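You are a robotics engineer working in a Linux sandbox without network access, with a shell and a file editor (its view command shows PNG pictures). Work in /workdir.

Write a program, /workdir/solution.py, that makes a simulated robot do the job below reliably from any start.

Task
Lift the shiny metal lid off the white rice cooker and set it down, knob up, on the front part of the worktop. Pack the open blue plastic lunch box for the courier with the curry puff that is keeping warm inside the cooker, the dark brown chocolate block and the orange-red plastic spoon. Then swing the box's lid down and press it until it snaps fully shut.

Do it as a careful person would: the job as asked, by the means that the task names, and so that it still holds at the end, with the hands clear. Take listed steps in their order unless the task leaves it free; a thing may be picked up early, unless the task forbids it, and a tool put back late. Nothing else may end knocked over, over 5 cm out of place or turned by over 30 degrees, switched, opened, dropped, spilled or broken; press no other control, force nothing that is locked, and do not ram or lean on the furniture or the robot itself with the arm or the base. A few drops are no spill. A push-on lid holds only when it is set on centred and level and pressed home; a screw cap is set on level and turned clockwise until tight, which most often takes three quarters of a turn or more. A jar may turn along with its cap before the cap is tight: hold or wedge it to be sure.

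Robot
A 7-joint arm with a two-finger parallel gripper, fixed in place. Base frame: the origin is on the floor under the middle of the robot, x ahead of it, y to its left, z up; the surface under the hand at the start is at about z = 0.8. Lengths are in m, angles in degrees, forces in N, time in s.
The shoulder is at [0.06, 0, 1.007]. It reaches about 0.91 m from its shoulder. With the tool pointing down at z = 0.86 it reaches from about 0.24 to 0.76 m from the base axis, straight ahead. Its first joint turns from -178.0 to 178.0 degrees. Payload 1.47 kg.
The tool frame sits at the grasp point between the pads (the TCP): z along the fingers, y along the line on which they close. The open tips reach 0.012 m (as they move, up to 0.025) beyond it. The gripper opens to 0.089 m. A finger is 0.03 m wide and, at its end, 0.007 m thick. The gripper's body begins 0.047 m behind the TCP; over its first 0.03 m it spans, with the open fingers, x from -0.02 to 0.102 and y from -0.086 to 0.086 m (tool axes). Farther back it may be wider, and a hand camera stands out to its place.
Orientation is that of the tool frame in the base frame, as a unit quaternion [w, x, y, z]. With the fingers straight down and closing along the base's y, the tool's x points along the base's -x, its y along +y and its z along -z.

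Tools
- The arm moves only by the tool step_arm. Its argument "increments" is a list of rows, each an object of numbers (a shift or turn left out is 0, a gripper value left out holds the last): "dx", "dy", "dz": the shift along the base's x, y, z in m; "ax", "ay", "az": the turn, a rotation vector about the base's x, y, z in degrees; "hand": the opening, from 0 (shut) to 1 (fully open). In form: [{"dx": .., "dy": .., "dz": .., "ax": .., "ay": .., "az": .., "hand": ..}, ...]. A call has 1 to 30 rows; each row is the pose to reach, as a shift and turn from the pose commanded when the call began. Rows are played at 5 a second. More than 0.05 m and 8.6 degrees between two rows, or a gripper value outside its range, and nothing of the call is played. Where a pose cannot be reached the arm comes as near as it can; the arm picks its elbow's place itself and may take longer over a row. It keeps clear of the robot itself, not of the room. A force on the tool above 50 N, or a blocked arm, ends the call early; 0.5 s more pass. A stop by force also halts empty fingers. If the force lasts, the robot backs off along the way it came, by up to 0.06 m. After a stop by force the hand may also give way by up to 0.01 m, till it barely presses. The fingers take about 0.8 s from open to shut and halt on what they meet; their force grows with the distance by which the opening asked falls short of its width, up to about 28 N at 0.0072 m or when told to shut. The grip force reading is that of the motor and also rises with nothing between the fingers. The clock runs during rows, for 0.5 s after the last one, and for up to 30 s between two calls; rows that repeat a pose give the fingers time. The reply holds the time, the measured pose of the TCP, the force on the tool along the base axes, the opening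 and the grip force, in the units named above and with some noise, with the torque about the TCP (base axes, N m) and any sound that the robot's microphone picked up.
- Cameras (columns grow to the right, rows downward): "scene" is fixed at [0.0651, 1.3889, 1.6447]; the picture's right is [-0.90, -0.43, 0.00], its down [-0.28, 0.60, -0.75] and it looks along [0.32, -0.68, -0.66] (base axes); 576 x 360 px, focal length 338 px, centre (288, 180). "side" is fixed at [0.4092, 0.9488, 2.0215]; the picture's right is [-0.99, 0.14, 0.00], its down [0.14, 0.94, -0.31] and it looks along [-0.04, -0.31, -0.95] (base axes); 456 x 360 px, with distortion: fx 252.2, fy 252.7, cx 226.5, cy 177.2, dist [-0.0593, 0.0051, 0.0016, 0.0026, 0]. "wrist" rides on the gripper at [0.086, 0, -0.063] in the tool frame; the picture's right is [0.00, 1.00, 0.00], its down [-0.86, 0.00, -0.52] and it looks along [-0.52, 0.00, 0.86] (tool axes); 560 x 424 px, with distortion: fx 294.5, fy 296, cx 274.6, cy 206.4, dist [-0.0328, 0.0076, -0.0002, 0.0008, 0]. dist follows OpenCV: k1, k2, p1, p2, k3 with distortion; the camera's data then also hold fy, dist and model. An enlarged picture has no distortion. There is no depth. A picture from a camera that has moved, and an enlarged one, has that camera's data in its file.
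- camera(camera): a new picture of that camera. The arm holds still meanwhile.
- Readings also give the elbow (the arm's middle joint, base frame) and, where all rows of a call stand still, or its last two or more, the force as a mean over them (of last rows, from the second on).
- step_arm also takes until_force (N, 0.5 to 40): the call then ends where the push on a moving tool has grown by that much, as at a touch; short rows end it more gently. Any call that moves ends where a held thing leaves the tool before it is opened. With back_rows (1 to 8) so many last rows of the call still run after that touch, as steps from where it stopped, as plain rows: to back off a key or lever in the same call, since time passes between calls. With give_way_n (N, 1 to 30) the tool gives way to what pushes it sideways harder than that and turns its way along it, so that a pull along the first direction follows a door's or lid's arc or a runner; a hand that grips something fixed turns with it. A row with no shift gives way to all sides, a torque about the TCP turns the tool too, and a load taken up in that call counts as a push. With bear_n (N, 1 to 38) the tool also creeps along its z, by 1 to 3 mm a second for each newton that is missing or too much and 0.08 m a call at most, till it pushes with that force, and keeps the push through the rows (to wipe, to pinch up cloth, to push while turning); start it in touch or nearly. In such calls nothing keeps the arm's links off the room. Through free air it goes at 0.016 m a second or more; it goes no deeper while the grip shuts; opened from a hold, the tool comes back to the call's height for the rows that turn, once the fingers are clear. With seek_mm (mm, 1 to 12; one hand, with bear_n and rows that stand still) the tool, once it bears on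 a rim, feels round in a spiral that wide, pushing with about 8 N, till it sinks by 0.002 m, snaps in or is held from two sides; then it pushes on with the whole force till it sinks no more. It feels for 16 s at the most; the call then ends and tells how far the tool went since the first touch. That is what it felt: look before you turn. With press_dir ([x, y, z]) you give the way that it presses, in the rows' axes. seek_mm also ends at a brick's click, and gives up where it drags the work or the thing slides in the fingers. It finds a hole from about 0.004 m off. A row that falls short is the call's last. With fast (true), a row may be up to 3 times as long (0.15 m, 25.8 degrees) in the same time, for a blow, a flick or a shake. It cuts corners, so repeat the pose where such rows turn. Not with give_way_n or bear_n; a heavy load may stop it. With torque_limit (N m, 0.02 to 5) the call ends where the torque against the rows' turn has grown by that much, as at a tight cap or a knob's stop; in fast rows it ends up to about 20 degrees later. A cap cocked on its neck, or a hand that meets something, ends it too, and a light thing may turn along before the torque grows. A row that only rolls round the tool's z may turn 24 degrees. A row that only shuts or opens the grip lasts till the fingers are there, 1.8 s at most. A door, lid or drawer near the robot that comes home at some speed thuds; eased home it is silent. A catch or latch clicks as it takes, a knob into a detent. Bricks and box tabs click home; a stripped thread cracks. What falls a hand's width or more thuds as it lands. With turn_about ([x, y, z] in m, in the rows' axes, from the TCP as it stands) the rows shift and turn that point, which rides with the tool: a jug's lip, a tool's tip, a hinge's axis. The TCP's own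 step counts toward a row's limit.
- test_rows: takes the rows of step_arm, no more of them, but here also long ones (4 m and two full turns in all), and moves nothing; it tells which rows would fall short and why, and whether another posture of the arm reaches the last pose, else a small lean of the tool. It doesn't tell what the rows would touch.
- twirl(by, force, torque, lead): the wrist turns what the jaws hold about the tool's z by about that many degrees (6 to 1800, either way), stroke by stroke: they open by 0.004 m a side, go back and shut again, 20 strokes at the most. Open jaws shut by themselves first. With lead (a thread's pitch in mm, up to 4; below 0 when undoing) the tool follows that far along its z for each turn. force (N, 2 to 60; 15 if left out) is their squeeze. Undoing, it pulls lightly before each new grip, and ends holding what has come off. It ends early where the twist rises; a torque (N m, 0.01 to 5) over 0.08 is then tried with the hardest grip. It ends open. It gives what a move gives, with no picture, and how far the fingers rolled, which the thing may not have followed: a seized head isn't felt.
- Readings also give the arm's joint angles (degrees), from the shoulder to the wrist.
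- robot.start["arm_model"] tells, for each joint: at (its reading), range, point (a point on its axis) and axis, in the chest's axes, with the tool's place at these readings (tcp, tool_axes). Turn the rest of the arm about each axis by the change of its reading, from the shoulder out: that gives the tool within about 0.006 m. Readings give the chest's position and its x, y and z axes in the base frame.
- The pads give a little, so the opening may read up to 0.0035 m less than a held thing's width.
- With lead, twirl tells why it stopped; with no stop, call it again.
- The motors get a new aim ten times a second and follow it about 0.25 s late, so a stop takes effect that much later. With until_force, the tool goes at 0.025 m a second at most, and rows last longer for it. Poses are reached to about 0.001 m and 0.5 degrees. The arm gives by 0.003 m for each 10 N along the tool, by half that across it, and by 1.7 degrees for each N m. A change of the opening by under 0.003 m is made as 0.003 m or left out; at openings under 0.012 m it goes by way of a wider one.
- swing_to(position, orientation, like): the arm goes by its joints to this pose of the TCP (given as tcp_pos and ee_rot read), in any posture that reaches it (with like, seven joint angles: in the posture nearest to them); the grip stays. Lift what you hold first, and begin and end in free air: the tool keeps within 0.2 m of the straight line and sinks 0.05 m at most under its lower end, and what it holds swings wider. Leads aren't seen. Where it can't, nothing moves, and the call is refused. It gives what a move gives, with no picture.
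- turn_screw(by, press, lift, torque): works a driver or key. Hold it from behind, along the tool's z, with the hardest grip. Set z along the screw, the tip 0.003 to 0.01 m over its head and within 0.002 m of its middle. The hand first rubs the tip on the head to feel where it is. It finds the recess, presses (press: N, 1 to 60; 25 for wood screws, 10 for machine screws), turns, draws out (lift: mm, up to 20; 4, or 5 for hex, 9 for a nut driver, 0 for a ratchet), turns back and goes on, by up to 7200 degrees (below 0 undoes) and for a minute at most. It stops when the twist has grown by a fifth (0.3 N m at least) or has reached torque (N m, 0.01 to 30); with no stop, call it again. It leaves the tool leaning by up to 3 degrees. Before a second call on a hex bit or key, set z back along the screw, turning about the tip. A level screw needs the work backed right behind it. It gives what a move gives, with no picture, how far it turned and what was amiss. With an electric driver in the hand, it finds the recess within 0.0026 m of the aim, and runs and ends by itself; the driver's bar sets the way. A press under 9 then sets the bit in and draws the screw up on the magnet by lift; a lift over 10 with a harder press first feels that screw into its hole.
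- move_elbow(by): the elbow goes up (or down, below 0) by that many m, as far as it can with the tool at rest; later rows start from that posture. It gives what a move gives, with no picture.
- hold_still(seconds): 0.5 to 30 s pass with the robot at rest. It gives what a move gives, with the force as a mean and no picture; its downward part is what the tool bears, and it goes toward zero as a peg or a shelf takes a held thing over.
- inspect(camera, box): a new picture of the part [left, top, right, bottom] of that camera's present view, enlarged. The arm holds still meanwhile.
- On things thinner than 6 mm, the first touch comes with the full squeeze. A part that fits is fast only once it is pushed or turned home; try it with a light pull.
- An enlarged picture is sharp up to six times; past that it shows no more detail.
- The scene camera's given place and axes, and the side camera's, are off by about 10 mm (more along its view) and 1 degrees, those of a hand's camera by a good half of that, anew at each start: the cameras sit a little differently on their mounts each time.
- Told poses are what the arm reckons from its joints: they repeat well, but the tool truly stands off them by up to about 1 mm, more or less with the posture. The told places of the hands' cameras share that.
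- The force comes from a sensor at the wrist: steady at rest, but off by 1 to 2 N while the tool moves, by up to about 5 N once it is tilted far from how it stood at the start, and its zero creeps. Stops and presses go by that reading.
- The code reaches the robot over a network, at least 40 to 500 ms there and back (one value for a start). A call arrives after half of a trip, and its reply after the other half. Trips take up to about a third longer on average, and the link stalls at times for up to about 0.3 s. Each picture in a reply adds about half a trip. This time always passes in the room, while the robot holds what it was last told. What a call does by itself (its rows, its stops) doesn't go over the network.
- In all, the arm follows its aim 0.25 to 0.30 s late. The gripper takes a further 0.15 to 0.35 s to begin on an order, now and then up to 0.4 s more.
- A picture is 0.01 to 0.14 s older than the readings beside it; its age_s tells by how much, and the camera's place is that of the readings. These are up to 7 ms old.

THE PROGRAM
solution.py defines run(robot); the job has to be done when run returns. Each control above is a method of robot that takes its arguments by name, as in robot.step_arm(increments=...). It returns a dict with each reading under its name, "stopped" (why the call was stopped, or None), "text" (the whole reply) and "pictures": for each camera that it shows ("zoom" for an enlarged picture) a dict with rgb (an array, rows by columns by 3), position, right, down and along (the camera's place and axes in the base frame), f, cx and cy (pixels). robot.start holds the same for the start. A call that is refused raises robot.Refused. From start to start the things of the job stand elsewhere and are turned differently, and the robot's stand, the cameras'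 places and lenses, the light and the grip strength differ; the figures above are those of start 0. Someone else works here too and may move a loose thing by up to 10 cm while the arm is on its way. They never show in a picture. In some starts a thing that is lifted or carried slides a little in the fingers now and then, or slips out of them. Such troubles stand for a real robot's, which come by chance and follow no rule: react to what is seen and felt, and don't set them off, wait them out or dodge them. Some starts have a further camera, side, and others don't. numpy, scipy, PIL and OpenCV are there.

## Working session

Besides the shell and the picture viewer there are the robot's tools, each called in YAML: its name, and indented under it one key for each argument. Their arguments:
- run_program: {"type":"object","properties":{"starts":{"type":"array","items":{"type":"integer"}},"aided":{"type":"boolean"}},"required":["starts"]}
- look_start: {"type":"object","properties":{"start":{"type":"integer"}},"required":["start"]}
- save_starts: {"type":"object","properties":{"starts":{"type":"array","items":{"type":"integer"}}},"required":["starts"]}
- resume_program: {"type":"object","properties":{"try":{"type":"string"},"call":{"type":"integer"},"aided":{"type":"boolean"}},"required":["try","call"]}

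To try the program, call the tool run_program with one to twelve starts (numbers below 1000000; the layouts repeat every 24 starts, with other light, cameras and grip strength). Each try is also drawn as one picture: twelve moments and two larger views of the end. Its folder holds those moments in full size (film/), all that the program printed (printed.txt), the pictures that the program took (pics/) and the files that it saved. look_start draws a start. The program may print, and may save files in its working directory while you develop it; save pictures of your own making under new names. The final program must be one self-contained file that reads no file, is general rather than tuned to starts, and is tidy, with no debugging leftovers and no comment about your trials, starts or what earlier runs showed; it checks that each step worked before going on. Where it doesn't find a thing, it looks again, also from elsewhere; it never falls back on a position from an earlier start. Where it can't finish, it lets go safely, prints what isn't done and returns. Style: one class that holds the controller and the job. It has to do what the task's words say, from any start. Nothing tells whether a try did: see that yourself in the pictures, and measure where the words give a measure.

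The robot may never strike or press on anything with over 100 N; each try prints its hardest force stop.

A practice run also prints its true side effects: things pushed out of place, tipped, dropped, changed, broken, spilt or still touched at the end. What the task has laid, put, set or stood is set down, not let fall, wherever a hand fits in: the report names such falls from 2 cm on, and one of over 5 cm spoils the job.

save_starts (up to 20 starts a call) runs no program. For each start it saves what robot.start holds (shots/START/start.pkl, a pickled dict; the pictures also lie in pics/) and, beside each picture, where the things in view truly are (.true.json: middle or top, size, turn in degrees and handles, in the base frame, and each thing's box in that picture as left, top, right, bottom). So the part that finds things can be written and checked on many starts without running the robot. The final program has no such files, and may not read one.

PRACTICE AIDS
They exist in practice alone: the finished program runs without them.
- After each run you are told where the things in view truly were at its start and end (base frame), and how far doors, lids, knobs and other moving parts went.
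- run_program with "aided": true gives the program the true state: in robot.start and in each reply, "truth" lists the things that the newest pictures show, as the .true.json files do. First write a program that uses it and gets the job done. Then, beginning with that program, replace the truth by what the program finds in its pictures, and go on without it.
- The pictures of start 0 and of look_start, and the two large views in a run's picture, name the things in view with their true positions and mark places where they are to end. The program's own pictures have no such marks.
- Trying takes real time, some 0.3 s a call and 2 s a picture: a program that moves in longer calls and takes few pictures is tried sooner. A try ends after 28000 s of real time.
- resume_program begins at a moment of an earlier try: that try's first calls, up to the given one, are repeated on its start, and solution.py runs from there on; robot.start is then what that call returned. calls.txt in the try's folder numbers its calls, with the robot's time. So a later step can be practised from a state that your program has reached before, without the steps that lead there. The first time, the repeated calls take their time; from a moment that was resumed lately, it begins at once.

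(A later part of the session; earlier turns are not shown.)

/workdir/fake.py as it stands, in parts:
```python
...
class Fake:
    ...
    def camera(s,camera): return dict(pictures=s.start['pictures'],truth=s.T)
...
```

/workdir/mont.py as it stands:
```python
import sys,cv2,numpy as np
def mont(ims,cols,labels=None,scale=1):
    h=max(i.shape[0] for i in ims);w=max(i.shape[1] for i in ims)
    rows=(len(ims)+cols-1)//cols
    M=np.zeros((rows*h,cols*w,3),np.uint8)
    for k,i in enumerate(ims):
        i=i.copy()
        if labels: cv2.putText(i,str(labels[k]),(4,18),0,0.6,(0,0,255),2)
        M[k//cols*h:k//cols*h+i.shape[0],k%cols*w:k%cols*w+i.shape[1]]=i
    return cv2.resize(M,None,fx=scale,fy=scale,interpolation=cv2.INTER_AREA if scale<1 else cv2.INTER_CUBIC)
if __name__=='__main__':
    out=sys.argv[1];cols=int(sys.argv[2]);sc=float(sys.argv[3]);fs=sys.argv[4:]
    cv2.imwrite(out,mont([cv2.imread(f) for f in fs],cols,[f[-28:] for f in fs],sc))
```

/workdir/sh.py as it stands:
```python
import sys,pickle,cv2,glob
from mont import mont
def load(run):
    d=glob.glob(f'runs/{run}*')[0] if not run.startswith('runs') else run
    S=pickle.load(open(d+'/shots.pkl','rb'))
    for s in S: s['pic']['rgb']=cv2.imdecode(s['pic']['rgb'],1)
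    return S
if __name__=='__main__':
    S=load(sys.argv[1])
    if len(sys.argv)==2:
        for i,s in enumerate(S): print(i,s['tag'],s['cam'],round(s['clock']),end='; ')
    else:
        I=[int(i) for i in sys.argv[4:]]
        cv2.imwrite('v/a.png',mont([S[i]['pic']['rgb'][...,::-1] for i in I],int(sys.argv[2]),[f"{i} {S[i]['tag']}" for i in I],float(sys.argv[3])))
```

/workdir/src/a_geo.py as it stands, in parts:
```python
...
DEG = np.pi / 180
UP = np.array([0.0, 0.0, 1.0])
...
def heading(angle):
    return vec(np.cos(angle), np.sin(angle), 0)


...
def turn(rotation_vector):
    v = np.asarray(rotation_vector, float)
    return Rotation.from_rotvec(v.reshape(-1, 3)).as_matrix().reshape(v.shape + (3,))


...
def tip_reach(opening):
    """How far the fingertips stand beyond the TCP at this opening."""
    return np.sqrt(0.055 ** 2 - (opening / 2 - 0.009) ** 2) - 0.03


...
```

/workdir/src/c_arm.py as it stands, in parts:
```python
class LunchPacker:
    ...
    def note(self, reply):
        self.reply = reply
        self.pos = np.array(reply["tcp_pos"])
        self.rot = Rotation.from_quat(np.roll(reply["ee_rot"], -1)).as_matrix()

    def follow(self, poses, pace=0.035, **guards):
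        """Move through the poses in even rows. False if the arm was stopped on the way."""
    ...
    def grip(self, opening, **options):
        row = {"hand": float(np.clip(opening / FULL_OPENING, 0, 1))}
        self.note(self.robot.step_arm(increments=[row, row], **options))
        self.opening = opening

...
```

```bash
cd /workdir; cat runs/015_start53/log.txt | sed -n '/plan_grasp curry/,/plan_grasp choc/p' | cut -c1-150 | sed -e 's/\[[-0-9]*, [-0-9]*, [-0-9]*, [-0-9]*, [-0-9]*, [-0-9]*, [-0-9]*\]//' | head -130
```

```text
PLAN plan_grasp curry puff cost 20.6 [0.745 0.238 0.873] r 0.72 yaw,lean [-19.  -9. -14.] 3.0s
  t86 [0.7146, 0.2454, 0.9785] F [0.5, 0.1, 0.0] w 0.0888 0.0  
  t87 [0.7146, 0.2454, 0.9786] F [0.4, 0.0, 0.0] w 0.058 0.0  
  t89 [0.7298, 0.2423, 0.9271] F [0.2, -0.2, -0.1] w 0.058 0.1  
  t93 [0.7444, 0.238, 0.873] F [0.0, 0.2, 0.0] w 0.058 0.1  
  t95 [0.7444, 0.2379, 0.8731] F [0.1, 0.2, 0.0] w 0.0459 0.1  
  t96 [0.7444, 0.2379, 0.8731] F [0.1, 0.2, 0.1] w 0.0459 0.1  
  t97 [0.7444, 0.238, 0.8732] F [0.1, 0.4, 0.1] w 0.0423 1.3  
  t99 [0.7444, 0.238, 0.8732] F [0.1, 0.3, 0.2] w 0.0423 1.5  
  t100 [0.7444, 0.2379, 0.8732] F [0.0, 0.1, 0.0] w 0.0451 0.0  
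  t102 [0.7443, 0.238, 0.8733] F [0.0, 0.1, 0.4] w 0.042 3.2  
  t103 [0.7443, 0.238, 0.8733] F [0.0, 0.2, 0.4] w 0.042 3.3  
  t105 [0.741, 0.2387, 0.8847] F [0.2, 0.3, -0.6] w 0.0417 2.7  
  t107 [0.7141, 0.2449, 0.9783] F [0.3, -0.1, -0.5] w 0.042 3.2  
PLAN plan_packing curry puff cost 3.5 [0.332 0.207 0.835] r 0.34 yaw,lean [  9.  -2. -17.] 1.8s
  t111 [0.5259, 0.2533, 1.06] F [-0.3, 0.3, -0.2] w 0.0395 0.1  stopped in row 11: the held thing left the tool heard: th
RECOVER
  t113 [0.526, 0.2533, 1.0602] F [0.4, 0.4, -0.2] w 0.0395 0.1  
find curry puff
SEEN scene curry puff [0.568 0.251 0.8  ] -174 0 was None
  t115 [0.5097, 0.2243, 1.0412] F [-0.2, 0.1, -0.1] w 0.0395 0.0  
  t117 [0.5098, 0.2244, 1.0412] F [-0.1, 0.1, 0.0] w 0.0885 0.0  
PLAN plan_grasp curry puff cost 18.1 [0.56  0.255 0.833] r 0.56 yaw,lean [162. -13.  -3.] 2.8s
  t126 [0.5244, 0.2439, 1.12] F [0.2, 0.0, 0.1] w 0.0885 0.0  
  t132 [0.5396, 0.2694, 1.1201] F [0.0, 0.5, -0.1] w 0.0885 0.0  
  t135 [0.5442, 0.2745, 0.9399] F [0.5, 0.3, 0.1] w 0.0885 0.1  
  t137 [0.5441, 0.2745, 0.9397] F [0.5, 0.1, 0.0] w 0.0577 0.2  
  t139 [0.5511, 0.2649, 0.8861] F [0.0, 0.2, -0.1] w 0.0577 0.0  
  t143 [0.5601, 0.2545, 0.8332] F [0.3, -0.1, -0.1] w 0.0577 0.1  
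  t145 [0.5601, 0.2546, 0.8332] F [0.4, -0.1, 0.0] w 0.0456 0.0  
  t146 [0.5601, 0.2546, 0.8332] F [0.3, 0.1, 0.1] w 0.0456 0.1  
  t148 [0.5601, 0.2545, 0.8333] F [0.4, -0.3, 0.3] w 0.0428 0.2  
  t149 [0.5601, 0.2545, 0.8333] F [0.3, -0.4, 0.4] w 0.0428 0.3  
  t151 [0.5601, 0.2545, 0.8333] F [0.2, -0.1, 0.0] w 0.0456 0.0  
  t153 [0.5601, 0.2546, 0.8337] F [0.4, 0.0, 0.0] w 0.0428 2.2  stopped in row 2: the held thing left the tool
  t154 [0.5601, 0.2546, 0.8337] F [0.2, 0.1, -0.1] w 0.0395 0.8  
  t155 [0.5602, 0.2546, 0.8337] F [0.3, 0.0, 0.2] w 0.0423 0.0  
  t157 [0.5601, 0.2546, 0.8337] F [0.1, -0.1, 0.3] w 0.0384 4.4  
  t158 [0.5601, 0.2546, 0.8337] F [0.2, 0.0, 0.4] w 0.0384 4.6  
  t160 [0.5577, 0.2569, 0.8452] F [0.1, 0.1, 0.1] w 0.0364 0.0  stopped in row 3: the held thing left the tool
RECOVER
  t161 [0.5578, 0.2569, 0.8451] F [0.1, 0.2, 0.1] w 0.0364 0.3  
  t163 [0.5445, 0.2718, 0.9306] F [0.4, 0.1, -0.1] w 0.0364 0.1  
find curry puff
SEEN scene curry puff [0.566 0.253 0.8  ] -170 0 was None
  t169 [0.5346, 0.2544, 1.0594] F [0.3, 0.1, -0.1] w 0.0364 0.0  
  t175 [0.5197, 0.2323, 1.0596] F [-0.1, 0.1, -0.1] w 0.0364 0.0  
  t178 [0.5154, 0.2259, 1.0439] F [0.0, -0.3, 0.2] w 0.0364 0.0  
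  t179 [0.5155, 0.226, 1.0442] F [0.0, 0.0, 0.3] w 0.0888 0.1  
PLAN plan_grasp curry puff cost 16.0 [0.56  0.256 0.832] r 0.56 yaw,lean [165. -12.  -4.] 2.9s
  t188 [0.5285, 0.2466, 1.06] F [0.3, -0.1, 0.1] w 0.0888 0.0  
  t194 [0.5414, 0.2702, 1.0598] F [0.4, 0.2, 0.1] w 0.0888 0.1  
  t196 [0.5428, 0.2729, 0.9388] F [0.3, 0.1, -0.3] w 0.0888 0.1  
  t198 [0.5428, 0.2728, 0.9389] F [0.3, 0.0, -0.3] w 0.058 0.2  
  t200 [0.5519, 0.2645, 0.8869] F [0.2, 0.1, -0.1] w 0.058 0.1  
  t204 [0.5596, 0.2558, 0.8329] F [0.4, -0.1, -0.1] w 0.058 0.0  
  t206 [0.5595, 0.2558, 0.8329] F [0.3, 0.0, 0.0] w 0.0459 0.1  
  t207 [0.5595, 0.2558, 0.8329] F [0.2, 0.0, -0.1] w 0.0459 0.0  
  t208 [0.5596, 0.2558, 0.833] F [0.4, -0.2, 0.2] w 0.042 0.4  
  t210 [0.5595, 0.2558, 0.8329] F [0.3, -0.1, 0.1] w 0.042 0.1  
  t211 [0.5596, 0.2559, 0.8332] F [0.7, 0.1, 0.8] w 0.0395 1.8  
  t213 [0.5596, 0.2559, 0.8332] F [0.8, 0.0, 0.8] w 0.0395 1.2  
  t214 [0.5598, 0.2558, 0.8321] F [0.6, 0.0, 0.1] w 0.0423 0.1  
  t216 [0.5598, 0.2558, 0.8323] F [0.4, -0.2, 0.5] w 0.0389 4.4  
  t217 [0.5598, 0.2558, 0.8323] F [0.5, -0.1, 0.6] w 0.0389 4.5  
  t219 [0.558, 0.2579, 0.8439] F [0.5, 0.1, -0.6] w 0.0389 4.5  
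  t221 [0.5423, 0.2729, 0.9396] F [0.3, 0.1, -0.1] w 0.0364 0.1  stopped in row 6: the held thing left the tool
RECOVER
  t222 [0.5423, 0.2729, 0.9397] F [0.3, 0.0, -0.1] w 0.0364 0.1  
find curry puff
SEEN scene curry puff [0.551 0.266 0.8  ] -172 0 was None
  t228 [0.5255, 0.2598, 1.0601] F [0.4, 0.0, -0.1] w 0.0364 0.2  
  t234 [0.5046, 0.2437, 1.06] F [-0.1, -0.1, 0.2] w 0.0364 0.0  
  t237 [0.4976, 0.2373, 1.0422] F [-0.1, 0.0, -0.1] w 0.0364 0.0  
  t239 [0.4977, 0.2374, 1.0423] F [0.0, -0.1, -0.1] w 0.0885 0.1  
PLAN plan_grasp curry puff cost 10.4 [0.55  0.268 0.829] r 0.56 yaw,lean [158.  -5.   0.] 2.7s
  t247 [0.5207, 0.2573, 1.0606] F [0.2, -0.1, 0.1] w 0.0885 0.0  
  t252 [0.5439, 0.2757, 1.0595] F [0.1, 0.1, 0.0] w 0.0885 0.1  
  t255 [0.5456, 0.2768, 0.9381] F [0.1, 0.0, -0.3] w 0.0885 0.1  
  t257 [0.5456, 0.2768, 0.9382] F [0.1, 0.0, -0.1] w 0.0577 0.0  
  t259 [0.5474, 0.2729, 0.8839] F [0.4, 0.1, 0.2] w 0.0577 0.1  
  t263 [0.5499, 0.2672, 0.8291] F [0.1, 0.1, -0.1] w 0.0577 0.0  
  t264 [0.5498, 0.2672, 0.8292] F [0.0, 0.1, -0.2] w 0.0456 0.1  
  t266 [0.5498, 0.2672, 0.8292] F [0.0, 0.1, -0.2] w 0.0456 0.2  
  t268 [0.5498, 0.2672, 0.8292] F [0.1, 0.1, -0.1] w 0.0423 0.1  
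  t269 [0.5498, 0.2672, 0.8292] F [0.1, 0.0, -0.2] w 0.0423 0.1  
  t270 [0.5498, 0.2672, 0.8292] F [0.0, 0.0, 0.0] w 0.0395 0.1  
  t271 [0.5498, 0.2672, 0.8292] F [0.1, 0.1, -0.1] w 0.0395 0.0  
  t273 [0.5498, 0.2672, 0.8292] F [0.1, 0.1, -0.2] w 0.0356 0.0  
  t274 [0.5498, 0.2672, 0.8292] F [0.2, 0.2, -0.2] w 0.0356 0.0  
  t276 [0.5498, 0.2672, 0.8292] F [0.1, 0.2, -0.3] w 0.0325 0.1  
  t277 [0.5498, 0.2672, 0.8292] F [0.1, 0.1, -0.2] w 0.0325 0.1  
  t279 [0.5498, 0.2672, 0.8292] F [0.1, 0.3, -0.2] w 0.0297 0.0  
  t280 [0.5498, 0.2672, 0.8292] F [0.1, 0.1, -0.1] w 0.0297 0.1  
  t281 [0.5498, 0.2672, 0.8292] F [0.0, 0.2, -0.1] w 0.0263 0.0  
  t283 [0.5498, 0.2672, 0.8292] F [0.1, 0.2, -0.2] w 0.0263 0.1  
RECOVER
  t284 [0.5498, 0.2672, 0.8292] F [0.0, 0.3, -0.1] w 0.0263 0.0  
  t286 [0.5453, 0.2754, 0.9297] F [0.2, 0.2, 0.1] w 0.0263 0.1  
PLAN plan_grasp curry puff cost 10.4 [0.55  0.268 0.829] r 0.56 yaw,lean [158.  -5.   0.] 2.8s
  t291 [0.5456, 0.2769, 0.9382] F [0.3, 0.0, 0.2] w 0.0263 0.0  
  t293 [0.5455, 0.2769, 0.9383] F [0.4, 0.1, 0.1] w 0.0577 0.0  
SEEN curry puff curry puff [0.598 0.344 0.8  ] -176 0 was (array([0.551, 0.266, 0.8  ]), -172)
PLAN plan_grasp curry puff cost 9.2 [0.592 0.344 0.829] r 0.63 yaw,lean [151.  -6.  -8.] 2.8s
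  t298 [0.5719, 0.3448, 0.9366] F [0.2, 0.0, 0.1] w 0.0577 0.1  
  t299 [0.5719, 0.3447, 0.9367] F [0.2, -0.1, 0.1] w 0.0577 0.0  
  t301 [0.582, 0.3446, 0.8839] F [0.1, -0.2, 0.3] w 0.0577 0.1  
  t305 [0.5917, 0.3439, 0.8288] F [0.4, -0.2, 0.2] w 0.0577 0.0  
  t307 [0.5916, 0.3438, 0.8289] F [0.5, -0.1, 0.2] w 0.0456 0.1  
  t308 [0.5916, 0.3438, 0.829] F [0.4, -0.2, 0.0] w 0.0456 0.1  
  t309 [0.5916, 0.3438, 0.829] F [0.3, 0.0, 0.1] w 0.0423 0.1  
  t310 [0.5916, 0.3438, 0.829] F [0.3, -0.1, 0.1] w 0.0423 0.0  
  t312 [0.5916, 0.3438, 0.829] F [0.4, -0.2, 0.2] w 0.0384 0.0  
  t313 [0.5916, 0.3438, 0.829] F [0.4, -0.2, 0.3] w 0.0384 0.1  
  t315 [0.5916, 0.3439, 0.8292] F [0.5, 0.0, 0.5] w 0.0367 3.2  
  t316 [0.5916, 0.3439, 0.8292] F [0.3, 0.0, 1.0] w 0.0367 2.9  
  t317 [0.5913, 0.3436, 0.8288] F [0.1, 0.2, 0.1] w 0.0395 0.0  
  t319 [0.5914, 0.3436, 0.8289] F [0.1, 0.2, 0.6] w 0.0367 4.6  
  t320 [0.5914, 0.3437, 0.8289] F [0.4, 0.4, 0.8] w 0.0367 4.5  
  t321 [0.5893, 0.3441, 0.8407] F [-0.1, -0.2, -0.2] w 0.0364 4.5  
  t323 [0.5719, 0.3444, 0.9369] F [0.1, 0.2, -0.5] w 0.0364 4.1  
PLAN plan_packing curry puff cost 0.3 [0.334 0.208 0.833] r 0.34 yaw,lean [ 6.  0. 10.] 1.8s
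  t331 [0.3562, 0.2229, 0.9998] F [0.0, 0.2, -0.4] w 0.0364 5.7  
  t333 [0.334, 0.2079, 0.9431] F [0.0, 0.3, -0.4] w 0.0364 5.8  
  t335 [0.3335, 0.208, 0.8782] F [-0.1, 0.4, -0.5] w 0.0364 5.2  
  t338 [0.3342, 0.2085, 0.8458] F [0.1, 0.2, -0.3] w 0.0364 5.2  stopped in row 9: touch
  t339 [0.3342, 0.2084, 0.8452] F [0.0, 0.4, -0.6] w 0.0364 5.9  stopped in row 2: touch
  t340 [0.3342, 0.2084, 0.8452] F [0.2, 0.4, 0.0] w 0.0459 0.0  
  t342 [0.3367, 0.2108, 0.9454] F [0.1, 0.6, 0.0] w 0.0459 0.0  
PLAN plan_grasp chocolate cost 6.4 [0.359 0.402 0.828] r 0.50 yaw,lean [9. 0. 0.] 5.9s
```

```bash
cd /workdir; cat runs/015_start54/log.txt | sed -n '/plan_grasp spoon/,/plan_packing/p' | cut -c1-150; awk '$2>185 && $2<225' runs/015_start54/calls.txt | tr '\n' ';'
cat > exp.py <<'E'
exec(open('/workdir/src/a_geo.py').read()) if False else None
E
cat src/a_geo.py src/c_arm.py src/e_job.py > exp_head.py
cat > exp1.py <<'E'

class X(LunchPacker):
    def __init__(s, robot):
        s.robot = robot; s.load = None; s.note(robot.hold_still(seconds=.5)); s.opening = 0
    def show(s, tag, name='soup spoon', pic=True):
        r = s.robot.camera(camera='wrist')
        t = [t for t in r['truth'] if t['name'] == name]
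        s.t = t[0] if t else None
        print(tag, s.reply['clock'], s.pos, s.reply['force'], s.reply['grip_width'], s.reply['grasp_force'], s.reply['stopped'], t and (np.round((np.array(t[0]['centre']) - s.pos) @ s.rot, 4), t[0]['tilt'], t[0]['foot_top_z']))

def run(robot):
    x = X(robot); x.show('start')
    rot0, tip0 = x.rot, x.pos + x.rot[:, 2] * tip_reach(.01)
    bowl = heading(x.t['yaw'] * DEG)
    def pose(h, a):
        rot = turn(np.cross(UP, bowl) * a * DEG) @ rot0
        return tip0 + UP * h - rot[:, 2] * tip_reach(.01), rot
    x.follow([pose(.04, 0), pose(.04, 25)], .02); x.show('pitched')
    x.follow([pose(.022, 25)], .005); x.show('half')
    x.follow([pose(.0075, 25)], .005); x.show('down')
    x.follow([pose(.03, 25), pose(.03, 0)], .02); x.show('upright')
    x.follow([pose(.001, 0)], .005); x.show('down2')
    x.follow([pose(.03, 0)], .02); x.show('up')
E
cat exp_head.py exp1.py > solution.py
```

```text
PLAN plan_grasp spoon cost 2.0 [0.353 0.203 0.825] r 0.36 yaw,lean [124.   0.   0.] 1.4s
  t194 [0.3199, 0.0071, 0.9328] F [0.2, -0.9, 0.4] w 0.0396 0.1 [11, -42, -8, 158, -6, 64, -101] 
  t199 [0.3541, 0.202, 0.9355] F [0.3, -0.3, 0.1] w 0.0396 0.1 [35, -19, -1, 141, 0, 58, -124] 
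  t200 [0.354, 0.2019, 0.9355] F [0.3, -0.5, 0.1] w 0.0284 0.1 [35, -19, -1, 141, 0, 58, -124] 
  t202 [0.3529, 0.2032, 0.8807] F [0.4, -0.3, 0.0] w 0.0284 0.0 [35, -14, 0, 147, 0, 47, -123] 
  t206 [0.3533, 0.2025, 0.825] F [0.6, -0.2, 0.7] w 0.0284 0.1 [35, -6, -1, 151, 0, 35, -124] stopped in row 14: touch
  t208 [0.3532, 0.2025, 0.8252] F [0.8, -0.3, 0.0] w 0.01 28.1 [35, -6, -1, 151, 0, 35, -124] 
  t210 [0.353, 0.2023, 0.8367] F [0.2, -0.7, -0.3] w 0.01 28.0 [35, -8, 0, 150, 0, 38, -124] 
  t212 [0.3531, 0.2022, 0.935] F [0.4, -0.8, 0.0] w 0.01 27.6 [35, -20, 0, 142, 0, 57, -124] 
PLAN plan_packing spoon cost 0.0 [ 0.391 -0.258  0.829] r 0.42 yaw,lean [-32.   0.   0.] 2.4s
83 186.7 s step_arm;84 193.8 s step_arm;85 198.6 s step_arm;86 200.2 s step_arm;87 200.4 s camera;88 202.4 s step_arm;89 202.6 s camera;90 206.4 s step_arm;91 208.2 s step_arm;92 209.7 s step_arm;93 211.7 s step_arm;94 219.7 s step_arm;
```

resume_program:
  try: "015_start54"
  call: 91
  aided: true

```text
start 54: the program ran to its end; ended at 224 s after 14 calls; force stops 0; side effects: soup spoon is still touched; picture: runs/016_start54/film.png
truly, at the start (base frame, m): rice cooker lid middle [0.69, -0.155, 0.982], turned -135.0 degrees; worktop top [0.4, 0.18, 0.8], turned 180.0 degrees; lunch box top [0.368, -0.279, 0.804], turned -71.0 degrees; chocolate block middle [0.368, 0.083, 0.81], turned -78.0 degrees; soup spoon middle [0.342, 0.207, 0.803], turned 159.0 degrees; lunch box lid middle [0.474, -0.243, 0.91], turned to 105.0 degrees (shut 0.0, open 105.0)
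truly, at the end (base frame, m): rice cooker lid middle [0.402, 0.399, 0.828], turned -92.0 degrees; worktop top [0.4, 0.18, 0.8], turned 180.0 degrees; curry puff middle [0.364, -0.321, 0.815], turned 107.0 degrees; lunch box top [0.368, -0.279, 0.804], turned -71.0 degrees; chocolate block middle [0.332, -0.238, 0.814], turned 45.0 degrees; soup spoon middle [0.342, 0.205, 0.832], turned 159.0 degrees; lunch box lid middle [0.474, -0.243, 0.91], turned to 105.0 degrees (shut 0.0, open 105.0); mango middle [0.587, 0.279, 0.842], turned -92.0 degrees; mango middle [0.62, 0.226, 0.888], turned -160.0 degrees; blue basin middle [0.625, 0.255, 0.849], turned 180.0 degrees; mango middle [0.629, 0.184, 0.837], turned 165.0 degrees; mango middle [0.661, 0.288, 0.842], turned -83.0 degrees; cook lever middle [0.598, -0.063, 0.871], turned to -0.0 degrees (shut 0.0, open 16.0); green canister middle [0.735, 0.04, 0.92], turned 180.0 degrees
truly, parts that move: lunch box lid turns from 0 (shut) to 105 (open) degrees: 105 at the start, 105 to 105 on the way, 105 at the end; cook lever turns from 0 (shut) to 16 (open) degrees: -0 at the start, -0 to -0 on the way, -0 at the end; mixer whisk turns from 0 (shut) to 360 (open) degrees: -0 at the start, -0 to -0 on the way, -0 at the end; mixer head turns from 0 (shut) to 52 (open) degrees: 52 at the start, 52 to 52 on the way, 52 at the end; pot cupboard left door turns from 0 (shut) to 92 (open) degrees: 0 at the start, 0 to 0 on the way, 0 at the end; dispenser tap turns from 0 (shut) to 60 (open) degrees: 0 at the start, 0 to 0 on the way, 0 at the end; pot cupboard right door turns from 0 (shut) to 92 (open) degrees: 0 at the start, 0 to 0 on the way, 0 at the end
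start 209.6 [0.3532 0.2026 0.8251] [0.9, -0.3, -0.1] 0.01 27.9 None (array([ 0.0117, -0.0008,  0.0211]), 0, [0.8, 0.807])
pitched 212.4 [0.3432 0.2064 0.8629] [0.4, -1.0, -0.1] 0.01 28.3 None (array([ 0.0115, -0.0008,  0.0221]), 25, [0.808, 0.869])
half 214.6 [0.3455 0.2068 0.8472] [2.9, -3.4, 7.2] 0.01 27.3 None (array([ 0.0116, -0.0016,  0.0202]), 19, [0.8, 0.849])
down 216.8 [0.3428 0.2069 0.8298] [1.9, -1.0, 3.9] 0.01 28.0 None (array([ 0.0103, -0.0005,  0.0181]), 5, [0.8, 0.818])
upright 219.4 [0.3526 0.202  0.8533] [0.3, -0.5, 0.1] 0.01 27.9 None (array([ 0.0108, -0.0018,  0.0182]), 19, [0.81, 0.86])
down2 222.1 [0.3527 0.2036 0.8296] [-3.2, -0.8, 7.5] 0.01 28.1 None (array([ 0.0115, -0.0006,  0.0184]), 6, [0.8, 0.821])
up 223.9 [0.3534 0.2011 0.8511] [0.5, -0.6, 0.2] 0.01 27.5 None (array([ 0.0118, -0.0006,  0.0192]), 8, [0.82, 0.845])
```

```bash
cd /workdir; cat > t1.py <<'E'
from sh import *
import numpy as np
from t_proj import project
S=load('runs/015_start53')
ims=[];lab=[]
for i,x in enumerate(S):
    t=[t for t in x['truth'] if t['name']=='curry puff']
    if t and x['cam']=='wrist' and 'puff' in x['tag']:
        t=t[0]; print(i,x['tag'],round(x['clock']),{k:v for k,v in t.items() if k not in('name',)})
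        u,v=project(x['pic'],np.array(t['centre'])).astype(int)
        im=cv2.copyMakeBorder(x['pic']['rgb'][...,::-1],100,100,100,100,0)
        ims.append(im[v+10:v+190,u+10:u+190]);lab.append(f"{i} t{round(x['clock'])}")
cv2.imwrite('v/a.png',mont(ims,6,lab,1.0))
E
cat > t_proj.py <<'E'
import numpy as np
def project(v,P):
    d=P-v['position']; z=np.maximum(d@v['along'],1e-3); x=d@v['right']/z; y=d@v['down']/z
    k1,k2,p1,p2,k3=v.get('dist',[0]*5); r=np.minimum(x*x+y*y,3); g=1+r*(k1+r*(k2+r*k3))
    return np.stack([v['cx']+v['f']*(x*g+2*p1*x*y+p2*(r+2*x*x)),v['cy']+v.get('fy',v['f'])*(y*g+p1*(r+2*y*y)+2*p2*x*y)],-1)
E
python3 t1.py | cut -c1-260
```

```text
9 spot curry puff 80 {'centre': [0.74, 0.236, 0.853], 'size': [0.076, 0.042, 0.022], 'yaw': 180.0, 'tilt': 0, 'foot_top_z': [0.842, 0.864]}
10 spot curry puff 87 {'centre': [0.74, 0.236, 0.853], 'size': [0.076, 0.042, 0.022], 'yaw': 180.0, 'tilt': 0, 'foot_top_z': [0.842, 0.864]}
11 spot curry puff 89 {'centre': [0.74, 0.236, 0.853], 'size': [0.076, 0.042, 0.022], 'yaw': 180.0, 'tilt': 0, 'foot_top_z': [0.842, 0.864]}
13 spot curry puff 117 {'centre': [0.568, 0.251, 0.811], 'size': [0.076, 0.042, 0.022], 'yaw': -174.0, 'tilt': 0, 'foot_top_z': [0.8, 0.822]}
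14 spot curry puff 137 {'centre': [0.568, 0.251, 0.811], 'size': [0.076, 0.042, 0.022], 'yaw': -174.0, 'tilt': 0, 'foot_top_z': [0.8, 0.822]}
15 spot curry puff 139 {'centre': [0.568, 0.251, 0.811], 'size': [0.076, 0.042, 0.022], 'yaw': -174.0, 'tilt': 0, 'foot_top_z': [0.8, 0.822]}
17 spot curry puff 179 {'centre': [0.566, 0.253, 0.811], 'size': [0.076, 0.042, 0.022], 'yaw': -170.0, 'tilt': 0, 'foot_top_z': [0.8, 0.822]}
18 spot curry puff 198 {'centre': [0.566, 0.253, 0.811], 'size': [0.076, 0.042, 0.022], 'yaw': -170.0, 'tilt': 0, 'foot_top_z': [0.8, 0.822]}
19 spot curry puff 200 {'centre': [0.566, 0.253, 0.811], 'size': [0.076, 0.042, 0.022], 'yaw': -170.0, 'tilt': 0, 'foot_top_z': [0.8, 0.822]}
21 spot curry puff 239 {'centre': [0.551, 0.266, 0.811], 'size': [0.076, 0.042, 0.022], 'yaw': -172.0, 'tilt': 0, 'foot_top_z': [0.8, 0.822]}
22 spot curry puff 257 {'centre': [0.551, 0.266, 0.811], 'size': [0.076, 0.042, 0.022], 'yaw': -172.0, 'tilt': 0, 'foot_top_z': [0.8, 0.822]}
23 spot curry puff 259 {'centre': [0.551, 0.266, 0.811], 'size': [0.076, 0.042, 0.022], 'yaw': -172.0, 'tilt': 0, 'foot_top_z': [0.8, 0.822]}
24 spot curry puff 293 {'centre': [0.598, 0.344, 0.811], 'size': [0.076, 0.042, 0.022], 'yaw': -176.0, 'tilt': 0, 'foot_top_z': [0.8, 0.822]}
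25 spot curry puff 299 {'centre': [0.598, 0.344, 0.811], 'size': [0.076, 0.042, 0.022], 'yaw': -176.0, 'tilt': 0, 'foot_top_z': [0.8, 0.822]}
26 spot curry puff 301 {'centre': [0.598, 0.344, 0.811], 'size': [0.076, 0.042, 0.022], 'yaw': -176.0, 'tilt': 0, 'foot_top_z': [0.8, 0.822]}
```

View /workdir/v/a.png

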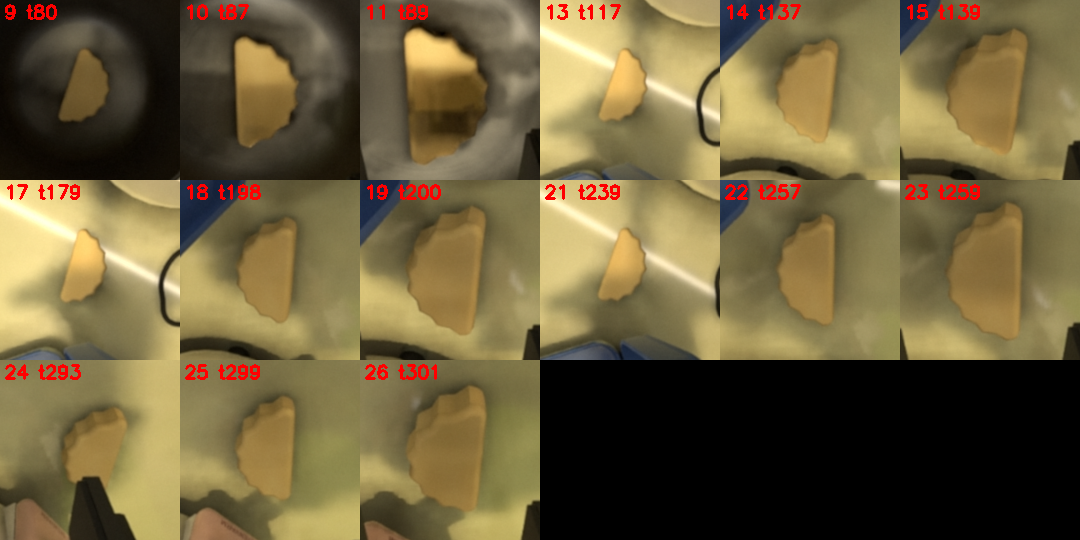

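```bash
cd /workdir; awk '$2>95 && $2<120' runs/015_start53/calls.txt | tr '\n' ';'; for d in runs/014* runs/015*; do echo $d $(cat $d/log.txt | sed -n '/plan_grasp curry/,/plan_packing/p' | awk '/ w /{for(i=1;i<=NF;i++) if($i=="w") printf "%s/%s ", $(i+1), $(i+2)}' | cut -d' ' -f5-22); done
cat > solution.py <<'E'
def run(robot):
    robot.hold_still(seconds=1)
E
```

```text
46 96.2 s hold_still;47 97.4 s step_arm;48 98.7 s hold_still;49 100.4 s step_arm;50 102.0 s step_arm;51 103.2 s hold_still;52 104.7 s step_arm;53 106.7 s step_arm;54 111.3 s step_arm;55 113.1 s hold_still;56 113.3 s camera;57 115.2 s step_arm;58 117.2 s step_arm;59 117.5 s camera;runs/014_start1 0.0581/0.1 0.0449/0.1 0.0425/0.9 0.0411/4.3 0.0407/6.2 0.0407/5.9
runs/014_start15 0.0446/0.1 0.0432/2.4 0.0407/6.3 0.0432/0.1 0.0418/3.1 0.0418/2.9 0.0418/2.6
runs/014_start21 0.0449/0.0 0.0432/2.1 0.0409/6.3 0.0432/0.1 0.0416/3.4 0.0416/3.8 0.0416/3.8
runs/014_start3 0.0448/0.0 0.0424/0.8 0.0412/3.9 0.0412/4.3 0.0412/3.8
runs/014_start7 0.0584/0.0 0.0456/0.1 0.0428/0.8 0.0412/4.9 0.0412/5.0 0.0412/4.6
runs/014_start9 0.058/0.0 0.0448/0.0 0.0423/0.7 0.0409/6.1 0.0431/0.0 0.0412/10.3 0.0417/3.6 0.0417/3.1
runs/015_start50 0.0579/0.1 0.0448/0.1 0.0448/0.1 0.0429/1.9 0.0429/1.6 0.0454/0.1 0.0416/4.1 0.0416/4.4 0.0416/4.6 0.0416/4.1
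runs/015_start52 0.0449/0.0 0.0449/0.0 0.0424/1.3 0.0424/1.7 0.0452/0.1 0.042/3.1 0.042/2.9 0.042/3.1 0.0412/6.3 0.0412/5.6 0.0412/5.3 0.0404/4.8
runs/015_start53 0.0459/0.1 0.0459/0.1 0.0423/1.3 0.0423/1.5 0.0451/0.0 0.042/3.2 0.042/3.3 0.0417/2.7 0.042/3.2 0.0885/0.0 0.0885/0.0 0.0885/0.1 0.0577/0.2 0.0577/0.0 0.0577/0.1 0.0456/0.0 0.0456/0.1 0.0428/0.2
runs/015_start54 0.046/0.1 0.046/0.1 0.0424/1.4 0.0424/1.1 0.0452/0.1 0.0416/4.8 0.0416/4.6 0.0412/3.9 0.0412/4.0
runs/015_start56 0.0459/0.1 0.0459/0.0 0.0428/1.6 0.0428/1.4 0.0456/0.1 0.0415/4.2 0.0415/4.7 0.0415/4.6 0.0415/4.4
runs/015_start58 0.0581/0.1 0.0448/0.0 0.0448/0.1 0.0423/1.0 0.0423/1.3 0.0451/0.1 0.0399/0.0 0.0413/1.9 0.0437/0.0 0.0403/4.9 0.0403/5.1 0.0403/5.5 0.0403/4.9
runs/015_start59 0.0448/0.2 0.0448/0.0 0.0429/1.6 0.0429/1.4 0.0456/0.1 0.0414/4.2 0.0414/3.8 0.041/4.0 0.041/4.3
runs/015_start60 0.058/0.1 0.0448/0.0 0.0448/0.1 0.0424/1.3 0.0424/0.9 0.0452/0.0 0.0416/4.4 0.0416/4.6 0.0416/4.2 0.0416/4.2
runs/015_start62 0.0447/0.0 0.0447/0.0 0.0423/1.3 0.0423/1.3 0.0452/0.2 0.0415/3.9 0.0412/4.6 0.0412/3.9 0.0412/4.5
runs/015_start65
runs/015_start66 0.0449/0.1 0.0449/0.1 0.0422/1.4 0.0422/1.4 0.0452/0.1 0.0419/5.1 0.0492/0.1 0.0389/5.3 0.0389/5.1 0.0389/5.2 0.0389/4.8
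runs/015_start68 0.058/0.1 0.0446/0.0 0.0446/0.0 0.0425/1.1 0.0425/1.1 0.0454/0.0 0.0418/5.1 0.0418/4.7 0.0418/3.9 0.0418/4.4
```

resume_program:
  try: "015_start53"
  call: 55
  aided: true

```text
start 53: the program ran to its end; ended at 115 s after 1 calls; force stops 0; side effects: curry puff broken; curry puff was dropped, not set down; curry puff was let fall 23 cm into its place; picture: runs/017_start53/film.png
truly, at the start (base frame, m): rice cooker lid middle [0.74, 0.245, 0.982], turned -135.0 degrees; worktop top [0.45, 0.58, 0.8], turned 180.0 degrees; lunch box top [0.367, 0.22, 0.804], turned -134.0 degrees; chocolate block middle [0.359, 0.402, 0.81], turned 62.0 degrees; soup spoon middle [0.361, 0.548, 0.803], turned -179.0 degrees; lunch box lid middle [0.447, 0.142, 0.91], turned to 105.0 degrees (shut 0.0, open 105.0)
truly, at the end (base frame, m): rice cooker lid middle [0.398, 0.72, 0.828], turned -70.0 degrees; worktop top [0.45, 0.58, 0.8], turned 180.0 degrees; curry puff middle [0.568, 0.251, 0.811], turned -174.0 degrees; lunch box top [0.367, 0.22, 0.804], turned -134.0 degrees; chocolate block middle [0.359, 0.402, 0.81], turned 62.0 degrees; soup spoon middle [0.361, 0.548, 0.803], turned -179.0 degrees; lunch box lid middle [0.447, 0.142, 0.91], turned to 105.0 degrees (shut 0.0, open 105.0); cook lever middle [0.648, 0.337, 0.871], turned to -0.0 degrees (shut 0.0, open 16.0); mixer whisk middle [0.597, 0.0, 1.078], turned to -0.0 degrees (shut 0.0, open 360.0); rice cooker pot middle [0.74, 0.245, 0.899], turned -135.0 degrees; rice cooker middle [0.737, 0.248, 0.875], turned -135.0 degrees; lunch box middle [0.367, 0.22, 0.821], turned -134.0 degrees; canister lid middle [0.785, 0.44, 1.045], turned 180.0 degrees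; rice cooker cord middle [0.736, 0.128, 0.812]; green canister middle [0.785, 0.44, 0.92], turned 180.0 degrees; coriander seed jar middle [0.88, 0.255, 1.122], turned -113.0 degrees
truly, parts that move: lunch box lid turns from 0 (shut) to 105 (open) degrees: 105 at the start, 105 to 105 on the way, 105 at the end; mixer whisk turns from 0 (shut) to 360 (open) degrees: -0 at the start, -0 to -0 on the way, -0 at the end; mixer head turns from 0 (shut) to 52 (open) degrees: 52 at the start, 52 to 52 on the way, 52 at the end; cook lever turns from 0 (shut) to 16 (open) degrees: -0 at the start, -0 to -0 on the way, -0 at the end; pot cupboard left door turns from 0 (shut) to 92 (open) degrees: 0 at the start, 0 to 0 on the way, 0 at the end
```

```bash
cd /workdir; cat > exp1.py <<'E'

class X(LunchPacker):
    def __init__(s, robot):
        s.robot = robot; s.load = None; s.note(robot.hold_still(seconds=.5)); s.opening = 0.0455
    def show(s, tag, name='curry puff', pic=True):
        r = s.robot.camera(camera='wrist')
        t = [t for t in r['truth'] if t['name'] == name]
        s.t = t[0] if t else None
        print(tag, s.reply['clock'], s.pos, s.reply['force'], s.reply['grip_width'], s.reply['grasp_force'], s.reply['stopped'], t and (np.round((np.array(t[0]['centre']) - s.pos) @ s.rot, 4), t[0]['tilt'], t[0]['foot_top_z']))

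def run(robot):
    x = X(robot); x.show('start')
    x.grip(0.0380); x.note(robot.hold_still(seconds=.5)); x.show('grip')
    rot = x.rot
    for p in ([0.741, 0.2387, 0.8847], [0.728, 0.242, 0.93], [0.7141, 0.2449, 1.003], [0.65, 0.27, 1.003], [0.56, 0.33, 1.003], [0.52, 0.36, 0.9], [0.45, 0.45, 0.88], [0.5, 0.55, 0.88], [0.45, 0.45, 0.88], [0.5, 0.55, 0.88]):
        x.follow([(np.array(p), rot)], .025); x.show('way')
E
cat exp_head.py exp1.py > solution.py
```

```text
(no output)
```

resume_program:
  try: "015_start53"
  call: 46
  aided: true

```text
start 53: the program ran to its end; ended at 123 s after 25 calls; force stops 0; side effects: curry puff is still touched; picture: runs/018_start53/film.png
truly, at the start (base frame, m): rice cooker lid middle [0.74, 0.245, 0.982], turned -135.0 degrees; worktop top [0.45, 0.58, 0.8], turned 180.0 degrees; lunch box top [0.367, 0.22, 0.804], turned -134.0 degrees; chocolate block middle [0.359, 0.402, 0.81], turned 62.0 degrees; soup spoon middle [0.361, 0.548, 0.803], turned -179.0 degrees; lunch box lid middle [0.447, 0.142, 0.91], turned to 105.0 degrees (shut 0.0, open 105.0)
truly, at the end (base frame, m): rice cooker lid middle [0.398, 0.72, 0.828], turned -70.0 degrees; worktop top [0.45, 0.58, 0.8], turned 180.0 degrees; curry puff middle [0.496, 0.549, 0.859], turned -180.0 degrees; lunch box top [0.367, 0.22, 0.804], turned -134.0 degrees; chocolate block middle [0.359, 0.402, 0.81], turned 62.0 degrees; soup spoon middle [0.361, 0.548, 0.803], turned -179.0 degrees; lunch box lid middle [0.447, 0.142, 0.91], turned to 105.0 degrees (shut 0.0, open 105.0); mango middle [0.679, 0.584, 0.837], turned 165.0 degrees; mango middle [0.671, 0.626, 0.888], turned -160.0 degrees; mango middle [0.637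, 0.679, 0.842], turned -92.0 degrees; blue basin middle [0.675, 0.655, 0.849], turned 180.0 degrees; mango middle [0.711, 0.688, 0.842], turned -83.0 degrees; cook lever middle [0.648, 0.337, 0.871], turned to -0.0 degrees (shut 0.0, open 16.0); green canister middle [0.785, 0.44, 0.92], turned 180.0 degrees; canister lid middle [0.785, 0.44, 1.045], turned 180.0 degrees; lunch box middle [0.367, 0.22, 0.821], turned -134.0 degrees
truly, parts that move: lunch box lid turns from 0 (shut) to 105 (open) degrees: 105 at the start, 105 to 105 on the way, 105 at the end; mixer whisk turns from 0 (shut) to 360 (open) degrees: -0 at the start, -0 to -0 on the way, -0 at the end; mixer head turns from 0 (shut) to 52 (open) degrees: 52 at the start, 52 to 52 on the way, 52 at the end; cook lever turns from 0 (shut) to 16 (open) degrees: -0 at the start, -0 to -0 on the way, -0 at the end; pot cupboard left door turns from 0 (shut) to 92 (open) degrees: 0 at the start, 0 to 0 on the way, 0 at the end
start 97.4 [0.7444 0.2377 0.8731] [0.1, 0.2, 0.0] 0.0459 0.1 None (array([-0.01  ,  0.0003,  0.0181]), 0, [0.842, 0.864])
grip 100.7 [0.7443 0.2377 0.8733] [0.1, 0.2, 0.6] 0.0409 6.3 None (array([-0.0099, -0.0008,  0.0182]), 0, [0.842, 0.864])
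way 102.2 [0.7409 0.2383 0.8839] [0.0, 0.1, -0.5] 0.0409 6.1 None (array([-0.0094, -0.0011,  0.0179]), 0, [0.853, 0.875])
way 104.0 [0.7286 0.2425 0.9305] [0.1, -0.2, -0.6] 0.0409 6.6 None (array([-0.0102, -0.0011,  0.0184]), 0, [0.899, 0.921])
way 106.0 [0.7135 0.2449 1.0035] [0.1, 0.1, -0.4] 0.0409 6.2 None (array([-0.0101, -0.0007,  0.0184]), 0, [0.972, 0.994])
way 108.0 [0.6504 0.2695 1.0027] [0.3, -0.1, -0.4] 0.0409 6.3 None (array([-0.0102, -0.001 ,  0.0185]), 0, [0.971, 0.993])
way 110.4 [0.5594 0.3301 1.003 ] [-0.1, 0.1, -0.6] 0.0409 6.4 None (array([-0.0102, -0.0005,  0.0189]), 0, [0.971, 0.994])
way 112.7 [0.5206 0.36   0.8994] [0.1, 0.2, -0.4] 0.0409 6.2 None (array([-0.0102, -0.0005,  0.0183]), 0, [0.868, 0.89])
way 115.1 [0.4498 0.4504 0.8807] [0.0, 0.2, -0.5] 0.0403 5.7 None (array([-0.0098, -0.0002,  0.0198]), 2, [0.848, 0.871])
way 117.4 [0.5003 0.5502 0.8794] [0.2, 0.2, -0.6] 0.0403 6.3 None (array([-0.0099, -0.0003,  0.0184]), 2, [0.847, 0.871])
way 119.8 [0.4493 0.4493 0.8806] [0.1, 0.1, -0.5] 0.0403 5.8 None (array([-0.0103, -0.0013,  0.0194]), 2, [0.848, 0.871])
way 122.2 [0.5004 0.5502 0.8792] [0.1, 0.1, -0.7] 0.0403 5.6 None (array([-0.01  , -0.0003,  0.0181]), 2, [0.847, 0.871])
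```

```bash
cd /workdir
sed -e 's/F \[[^]]*\] //' runs/015_start58/log.txt | grep -v SEEN | cut -c1-130 | awk 'NR<40 || NR>48' | head -60; echo; sed -e 's/F \[[^]]*\] //' runs/015_start65/log.txt | grep -v SEEN | cut -c1-130
python3 - <<'E'
import pickle,numpy as np
for s in range(24):
    st=pickle.load(open(f'shots/{s}/start.pkl','rb')); print(s,np.round(st['tcp_pos'],2),np.round(st['joint angles']).astype(int),end=' | ' if s%2==0 else '\n')
E
```

```text
  t0 [0.3398, 0.1702, 1.1317] w 0.0889 0.1 [58, -29, -18, 115, -9, 92, -138] 
  t6 [0.3022, 0.2516, 1.203] w 0.0889 0.0 [28, -41, 9, 121, 10, 75, -15] 
  t7 [0.2991, 0.2556, 1.2063] w 0.0889 0.0 [27, -42, 10, 121, 11, 74, -10] 
  t11 [0.331, 0.2764, 1.1945] w 0.0889 0.1 [44, -42, -9, 132, 27, 57, -52] 
  t16 [0.3336, 0.2918, 1.1934] w 0.0889 0.2 [12, -45, 39, 128, -18, 57, 62] 
  t19 [0.3338, 0.2919, 1.1935] w 0.0889 0.1 [62, -30, 8, 125, -49, 75, 85] 
  t22 [0.2965, 0.3152, 1.2034] w 0.0889 0.1 [58, -10, 11, 93, -27, 102, 97] 
find lid
  t28 [0.6797, 0.2307, 1.1256] w 0.0889 0.1 [28, 23, -9, 66, 1, 70, 0] 
  t30 [0.6797, 0.2307, 1.1257] w 0.0889 0.0 [28, 23, -9, 66, 1, 70, 0] 
PLAN plan_lid_spot cost 26.7 [0.448 0.523 0.856] r 0.65 yaw,lean [ -0.   0. -20.] 0.5s
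PLAN plan_lid_spot cost 29.1 [0.451 0.519 0.857] r 0.65 yaw,lean [ 45.  24. -24.] 0.4s
PLAN plan_lid_spot cost 26.7 [0.45  0.525 0.854] r 0.65 yaw,lean [ 0. -0. -6.] 0.5s
PLAN plan_knob_grasp cost 32.9 [0.734 0.245 1.011] r 0.72 yaw,lean [-20. -12. -32.] 1.4s
  t34 [0.6724, 0.2454, 1.1023] w 0.0889 0.1 [38, 13, -14, 91, -14, 45, 32] 
  t36 [0.6725, 0.2454, 1.1023] w 0.0707 0.0 [38, 13, -14, 91, -14, 45, 32] 
  t39 [0.7023, 0.2447, 1.0578] w 0.0707 0.1 [36, 19, -14, 89, -12, 40, 31] 
  t43 [0.7347, 0.2452, 1.0105] w 0.0707 0.0 [33, 27, -13, 86, -10, 35, 30] 
  t45 [0.7344, 0.2452, 1.0104] w 0.0353 27.7 [33, 27, -14, 86, -10, 35, 30] 
  t47 [0.7343, 0.2454, 1.063] w 0.0353 27.7 [33, 26, -13, 79, -9, 43, 28] 
  t50 [0.5741, 0.2454, 1.0778] w 0.0353 27.9 [42, -3, -12, 114, -26, 42, 46] 
PLAN plan_lid_spot cost 29.1 [0.451 0.519 0.856] r 0.65 yaw,lean [ 45.  24. -24.] 0.4s
  t56 [0.2808, 0.2446, 0.9868] w 0.0353 27.6 [80, -61, -40, 160, -25, 47, -17] 
  t61 [0.4512, 0.5196, 0.9666] w 0.0353 28.3 [172, -43, -111, 99, -21, 40, -38] 
  t62 [0.4511, 0.5196, 0.9665] w 0.0353 27.8 [173, -41, -112, 99, -18, 39, -40] 
  t64 [0.451, 0.5193, 0.9015] w 0.0353 27.9 [175, -46, -117, 102, -23, 32, -39] 
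  t67 [0.4507, 0.5191, 0.863] w 0.0353 27.8 [175, -51, -118, 103, -30, 29, -36] stopped in row 10: touch
  t68 [0.4509, 0.5195, 0.8619] w 0.0353 27.5 [175, -52, -118, 103, -31, 29, -35] stopped in row 2: touch
  t70 [0.4503, 0.5191, 0.8626] w 0.0553 0.2 [175, -52, -118, 103, -31, 29, -35] 
  t72 [0.452, 0.508, 0.9591] w 0.0553 0.1 [168, -46, -107, 100, -26, 40, -36] 
find lid
  t76 [0.4141, 0.4758, 0.9729] w 0.0553 0.1 [171, -25, -110, 108, -34, 46, 21] 
  t77 [0.4141, 0.4757, 0.9729] w 0.0553 0.0 [175, -21, -115, 108, -28, 44, 18] 
  t79 [0.4142, 0.4756, 0.9728] w 0.0889 0.1 [175, -21, -115, 108, -28, 44, 18] 
find curry puff
  t85 [0.6822, 0.2298, 1.0808] w 0.0889 0.1 [162, -33, -121, 72, -34, 70, 15] 
  t86 [0.682, 0.2298, 1.0809] w 0.0889 0.0 [166, -30, -129, 73, -29, 68, 13] 
  t88 [0.6821, 0.2298, 1.0808] w 0.0889 0.0 [166, -30, -129, 73, -29, 68, 13] 
PLAN plan_grasp curry puff cost 20.5 [0.745 0.238 0.873] r 0.72 yaw,lean [-20.  -9. -14.] 3.5s
  t112 [0.7445, 0.2375, 0.8738] w 0.0451 0.1 [175, -58, -129, 63, -57, 66, 46] 
  t115 [0.7444, 0.2375, 0.8738] w 0.0399 0.0 [175, -58, -129, 63, -57, 66, 46] stopped in row 2: the held thing left the tool
  t116 [0.7446, 0.2376, 0.8738] w 0.0413 1.9 [175, -58, -129, 63, -57, 66, 46] 
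  t118 [0.7446, 0.2376, 0.8739] w 0.0437 0.0 [175, -58, -129, 63, -57, 66, 46] 
  t119 [0.7444, 0.2377, 0.874] w 0.0403 4.9 [175, -58, -129, 63, -57, 66, 46] 
  t121 [0.7444, 0.2376, 0.874] w 0.0403 5.1 [175, -58, -129, 63, -57, 66, 46] 
  t123 [0.7413, 0.2384, 0.885] w 0.0403 5.5 [174, -57, -129, 64, -56, 67, 46] 
  t125 [0.7141, 0.2459, 0.979] w 0.0403 4.9 [173, -49, -123, 63, -53, 76, 45] 
PLAN plan_packing curry puff cost 0.0 [0.407 0.21  0.836] r 0.41 yaw,lean [-147.   -5.   16.] 2.2s
  t129 [0.7127, 0.246, 1.0528] w 0.0403 4.9 [175, -61, -90, 48, -82, 99, 44] 
  t135 [0.7134, 0.2451, 0.9439] w 0.0403 4.6 [164, -68, -93, 67, -84, 89, 53] 
  t138 [0.7127, 0.2457, 0.8975] w 0.0403 5.2 [163, -71, -95, 71, -86, 85, 55] stopped in row 11: touch
  t145 [0.7126, 0.2459, 0.8975] w 0.0497 0.1 [163, -71, -95, 71, -85, 85, 55] 
  t147 [0.7122, 0.2459, 1.0467] w 0.0497 0.1 [174, -61, -93, 49, -80, 98, 44] 

  t0 [0.455, -0.0876, 1.2032] w 0.0887 0.1 [-116, -42, 57, 83, 39, 116, 133] 
  t5 [0.4399, -0.0379, 1.2045] w 0.0887 0.1 [-84, -42, 42, 100, 35, 101, 64] 
  t10 [0.4186, 0.0056, 1.2056] w 0.0887 0.1 [-56, -46, 29, 114, 32, 87, -2] 
  t12 [0.418, 0.007, 1.2056] w 0.0887 0.2 [-55, -46, 28, 115, 32, 87, -4] 
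  t12 [0.418, 0.007, 1.2057] w 0.0887 0.1 [-56, -46, 28, 115, 32, 87, -4] 
0 [0.36 0.4  1.14] [  54    6    0   82    0   92 -126] | 1 [0.27 0.28 1.22] [  53  -17    1   92    0  105 -126]
2 [0.18 0.37 1.19] [  71  -12    0   93    0   99 -108] | 3 [0.39 0.01 1.19] [  79  -42  -42  100  -28  111 -146]
4 [0.27 0.36 1.12] [  59  -11    0  104    0   87 -120] | 5 [0.23 0.38 1.16] [  64   -9    1   94    0   95 -114]
6 [ 0.38 -0.08  1.16] [-84 -41  41 108  27 104 137] | 7 [0.45 0.1  1.13] [  96  -35  -57  103  -29   97 -140]
8 [0.21 0.38 1.16] [  68  -10    1   96    0   94 -111] | 9 [0.38 0.26 1.22] [  39   -5    0   81    0  104 -141]
10 [0.39 0.   1.19] [  78  -42  -42  100  -29  111 -147] | 11 [ 0.32 -0.03  1.15] [-86 -60  33 116  32 115 127]
12 [0.26 0.37 1.14] [  61  -10    0   99    0   91 -118] | 13 [ 0.39 -0.    1.15] [-78 -47  43 109  32 106 144]
14 [ 0.41 -0.27  1.13] [-35  -6  -2  97   0  89 142] | 15 [ 0.39 -0.02  1.22] [-99 -49  42  92  38 122 135]
16 [0.29 0.44 1.14] [  62    5    0   82    0   93 -118] | 17 [ 0.4  -0.18  1.2 ] [-40 -12  10  91   2 101 150]
18 [0.37 0.14 1.12] [  66  -32  -29  115  -15   93 -139] | 19 [0.3  0.1  1.18] [  65  -41  -22  112  -15  106 -136]
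20 [ 0.37 -0.11  1.14] [-30 -26   7 113   3  94 157] | 21 [ 0.38 -0.04  1.2 ] [-84 -42  40 100  27 112 140]
22 [ 0.39 -0.01  1.22] [-99 -48  43  91  37 123 135] | 23 [0.3  0.11 1.2 ] [  62  -37  -19  107  -12  108 -137]
```

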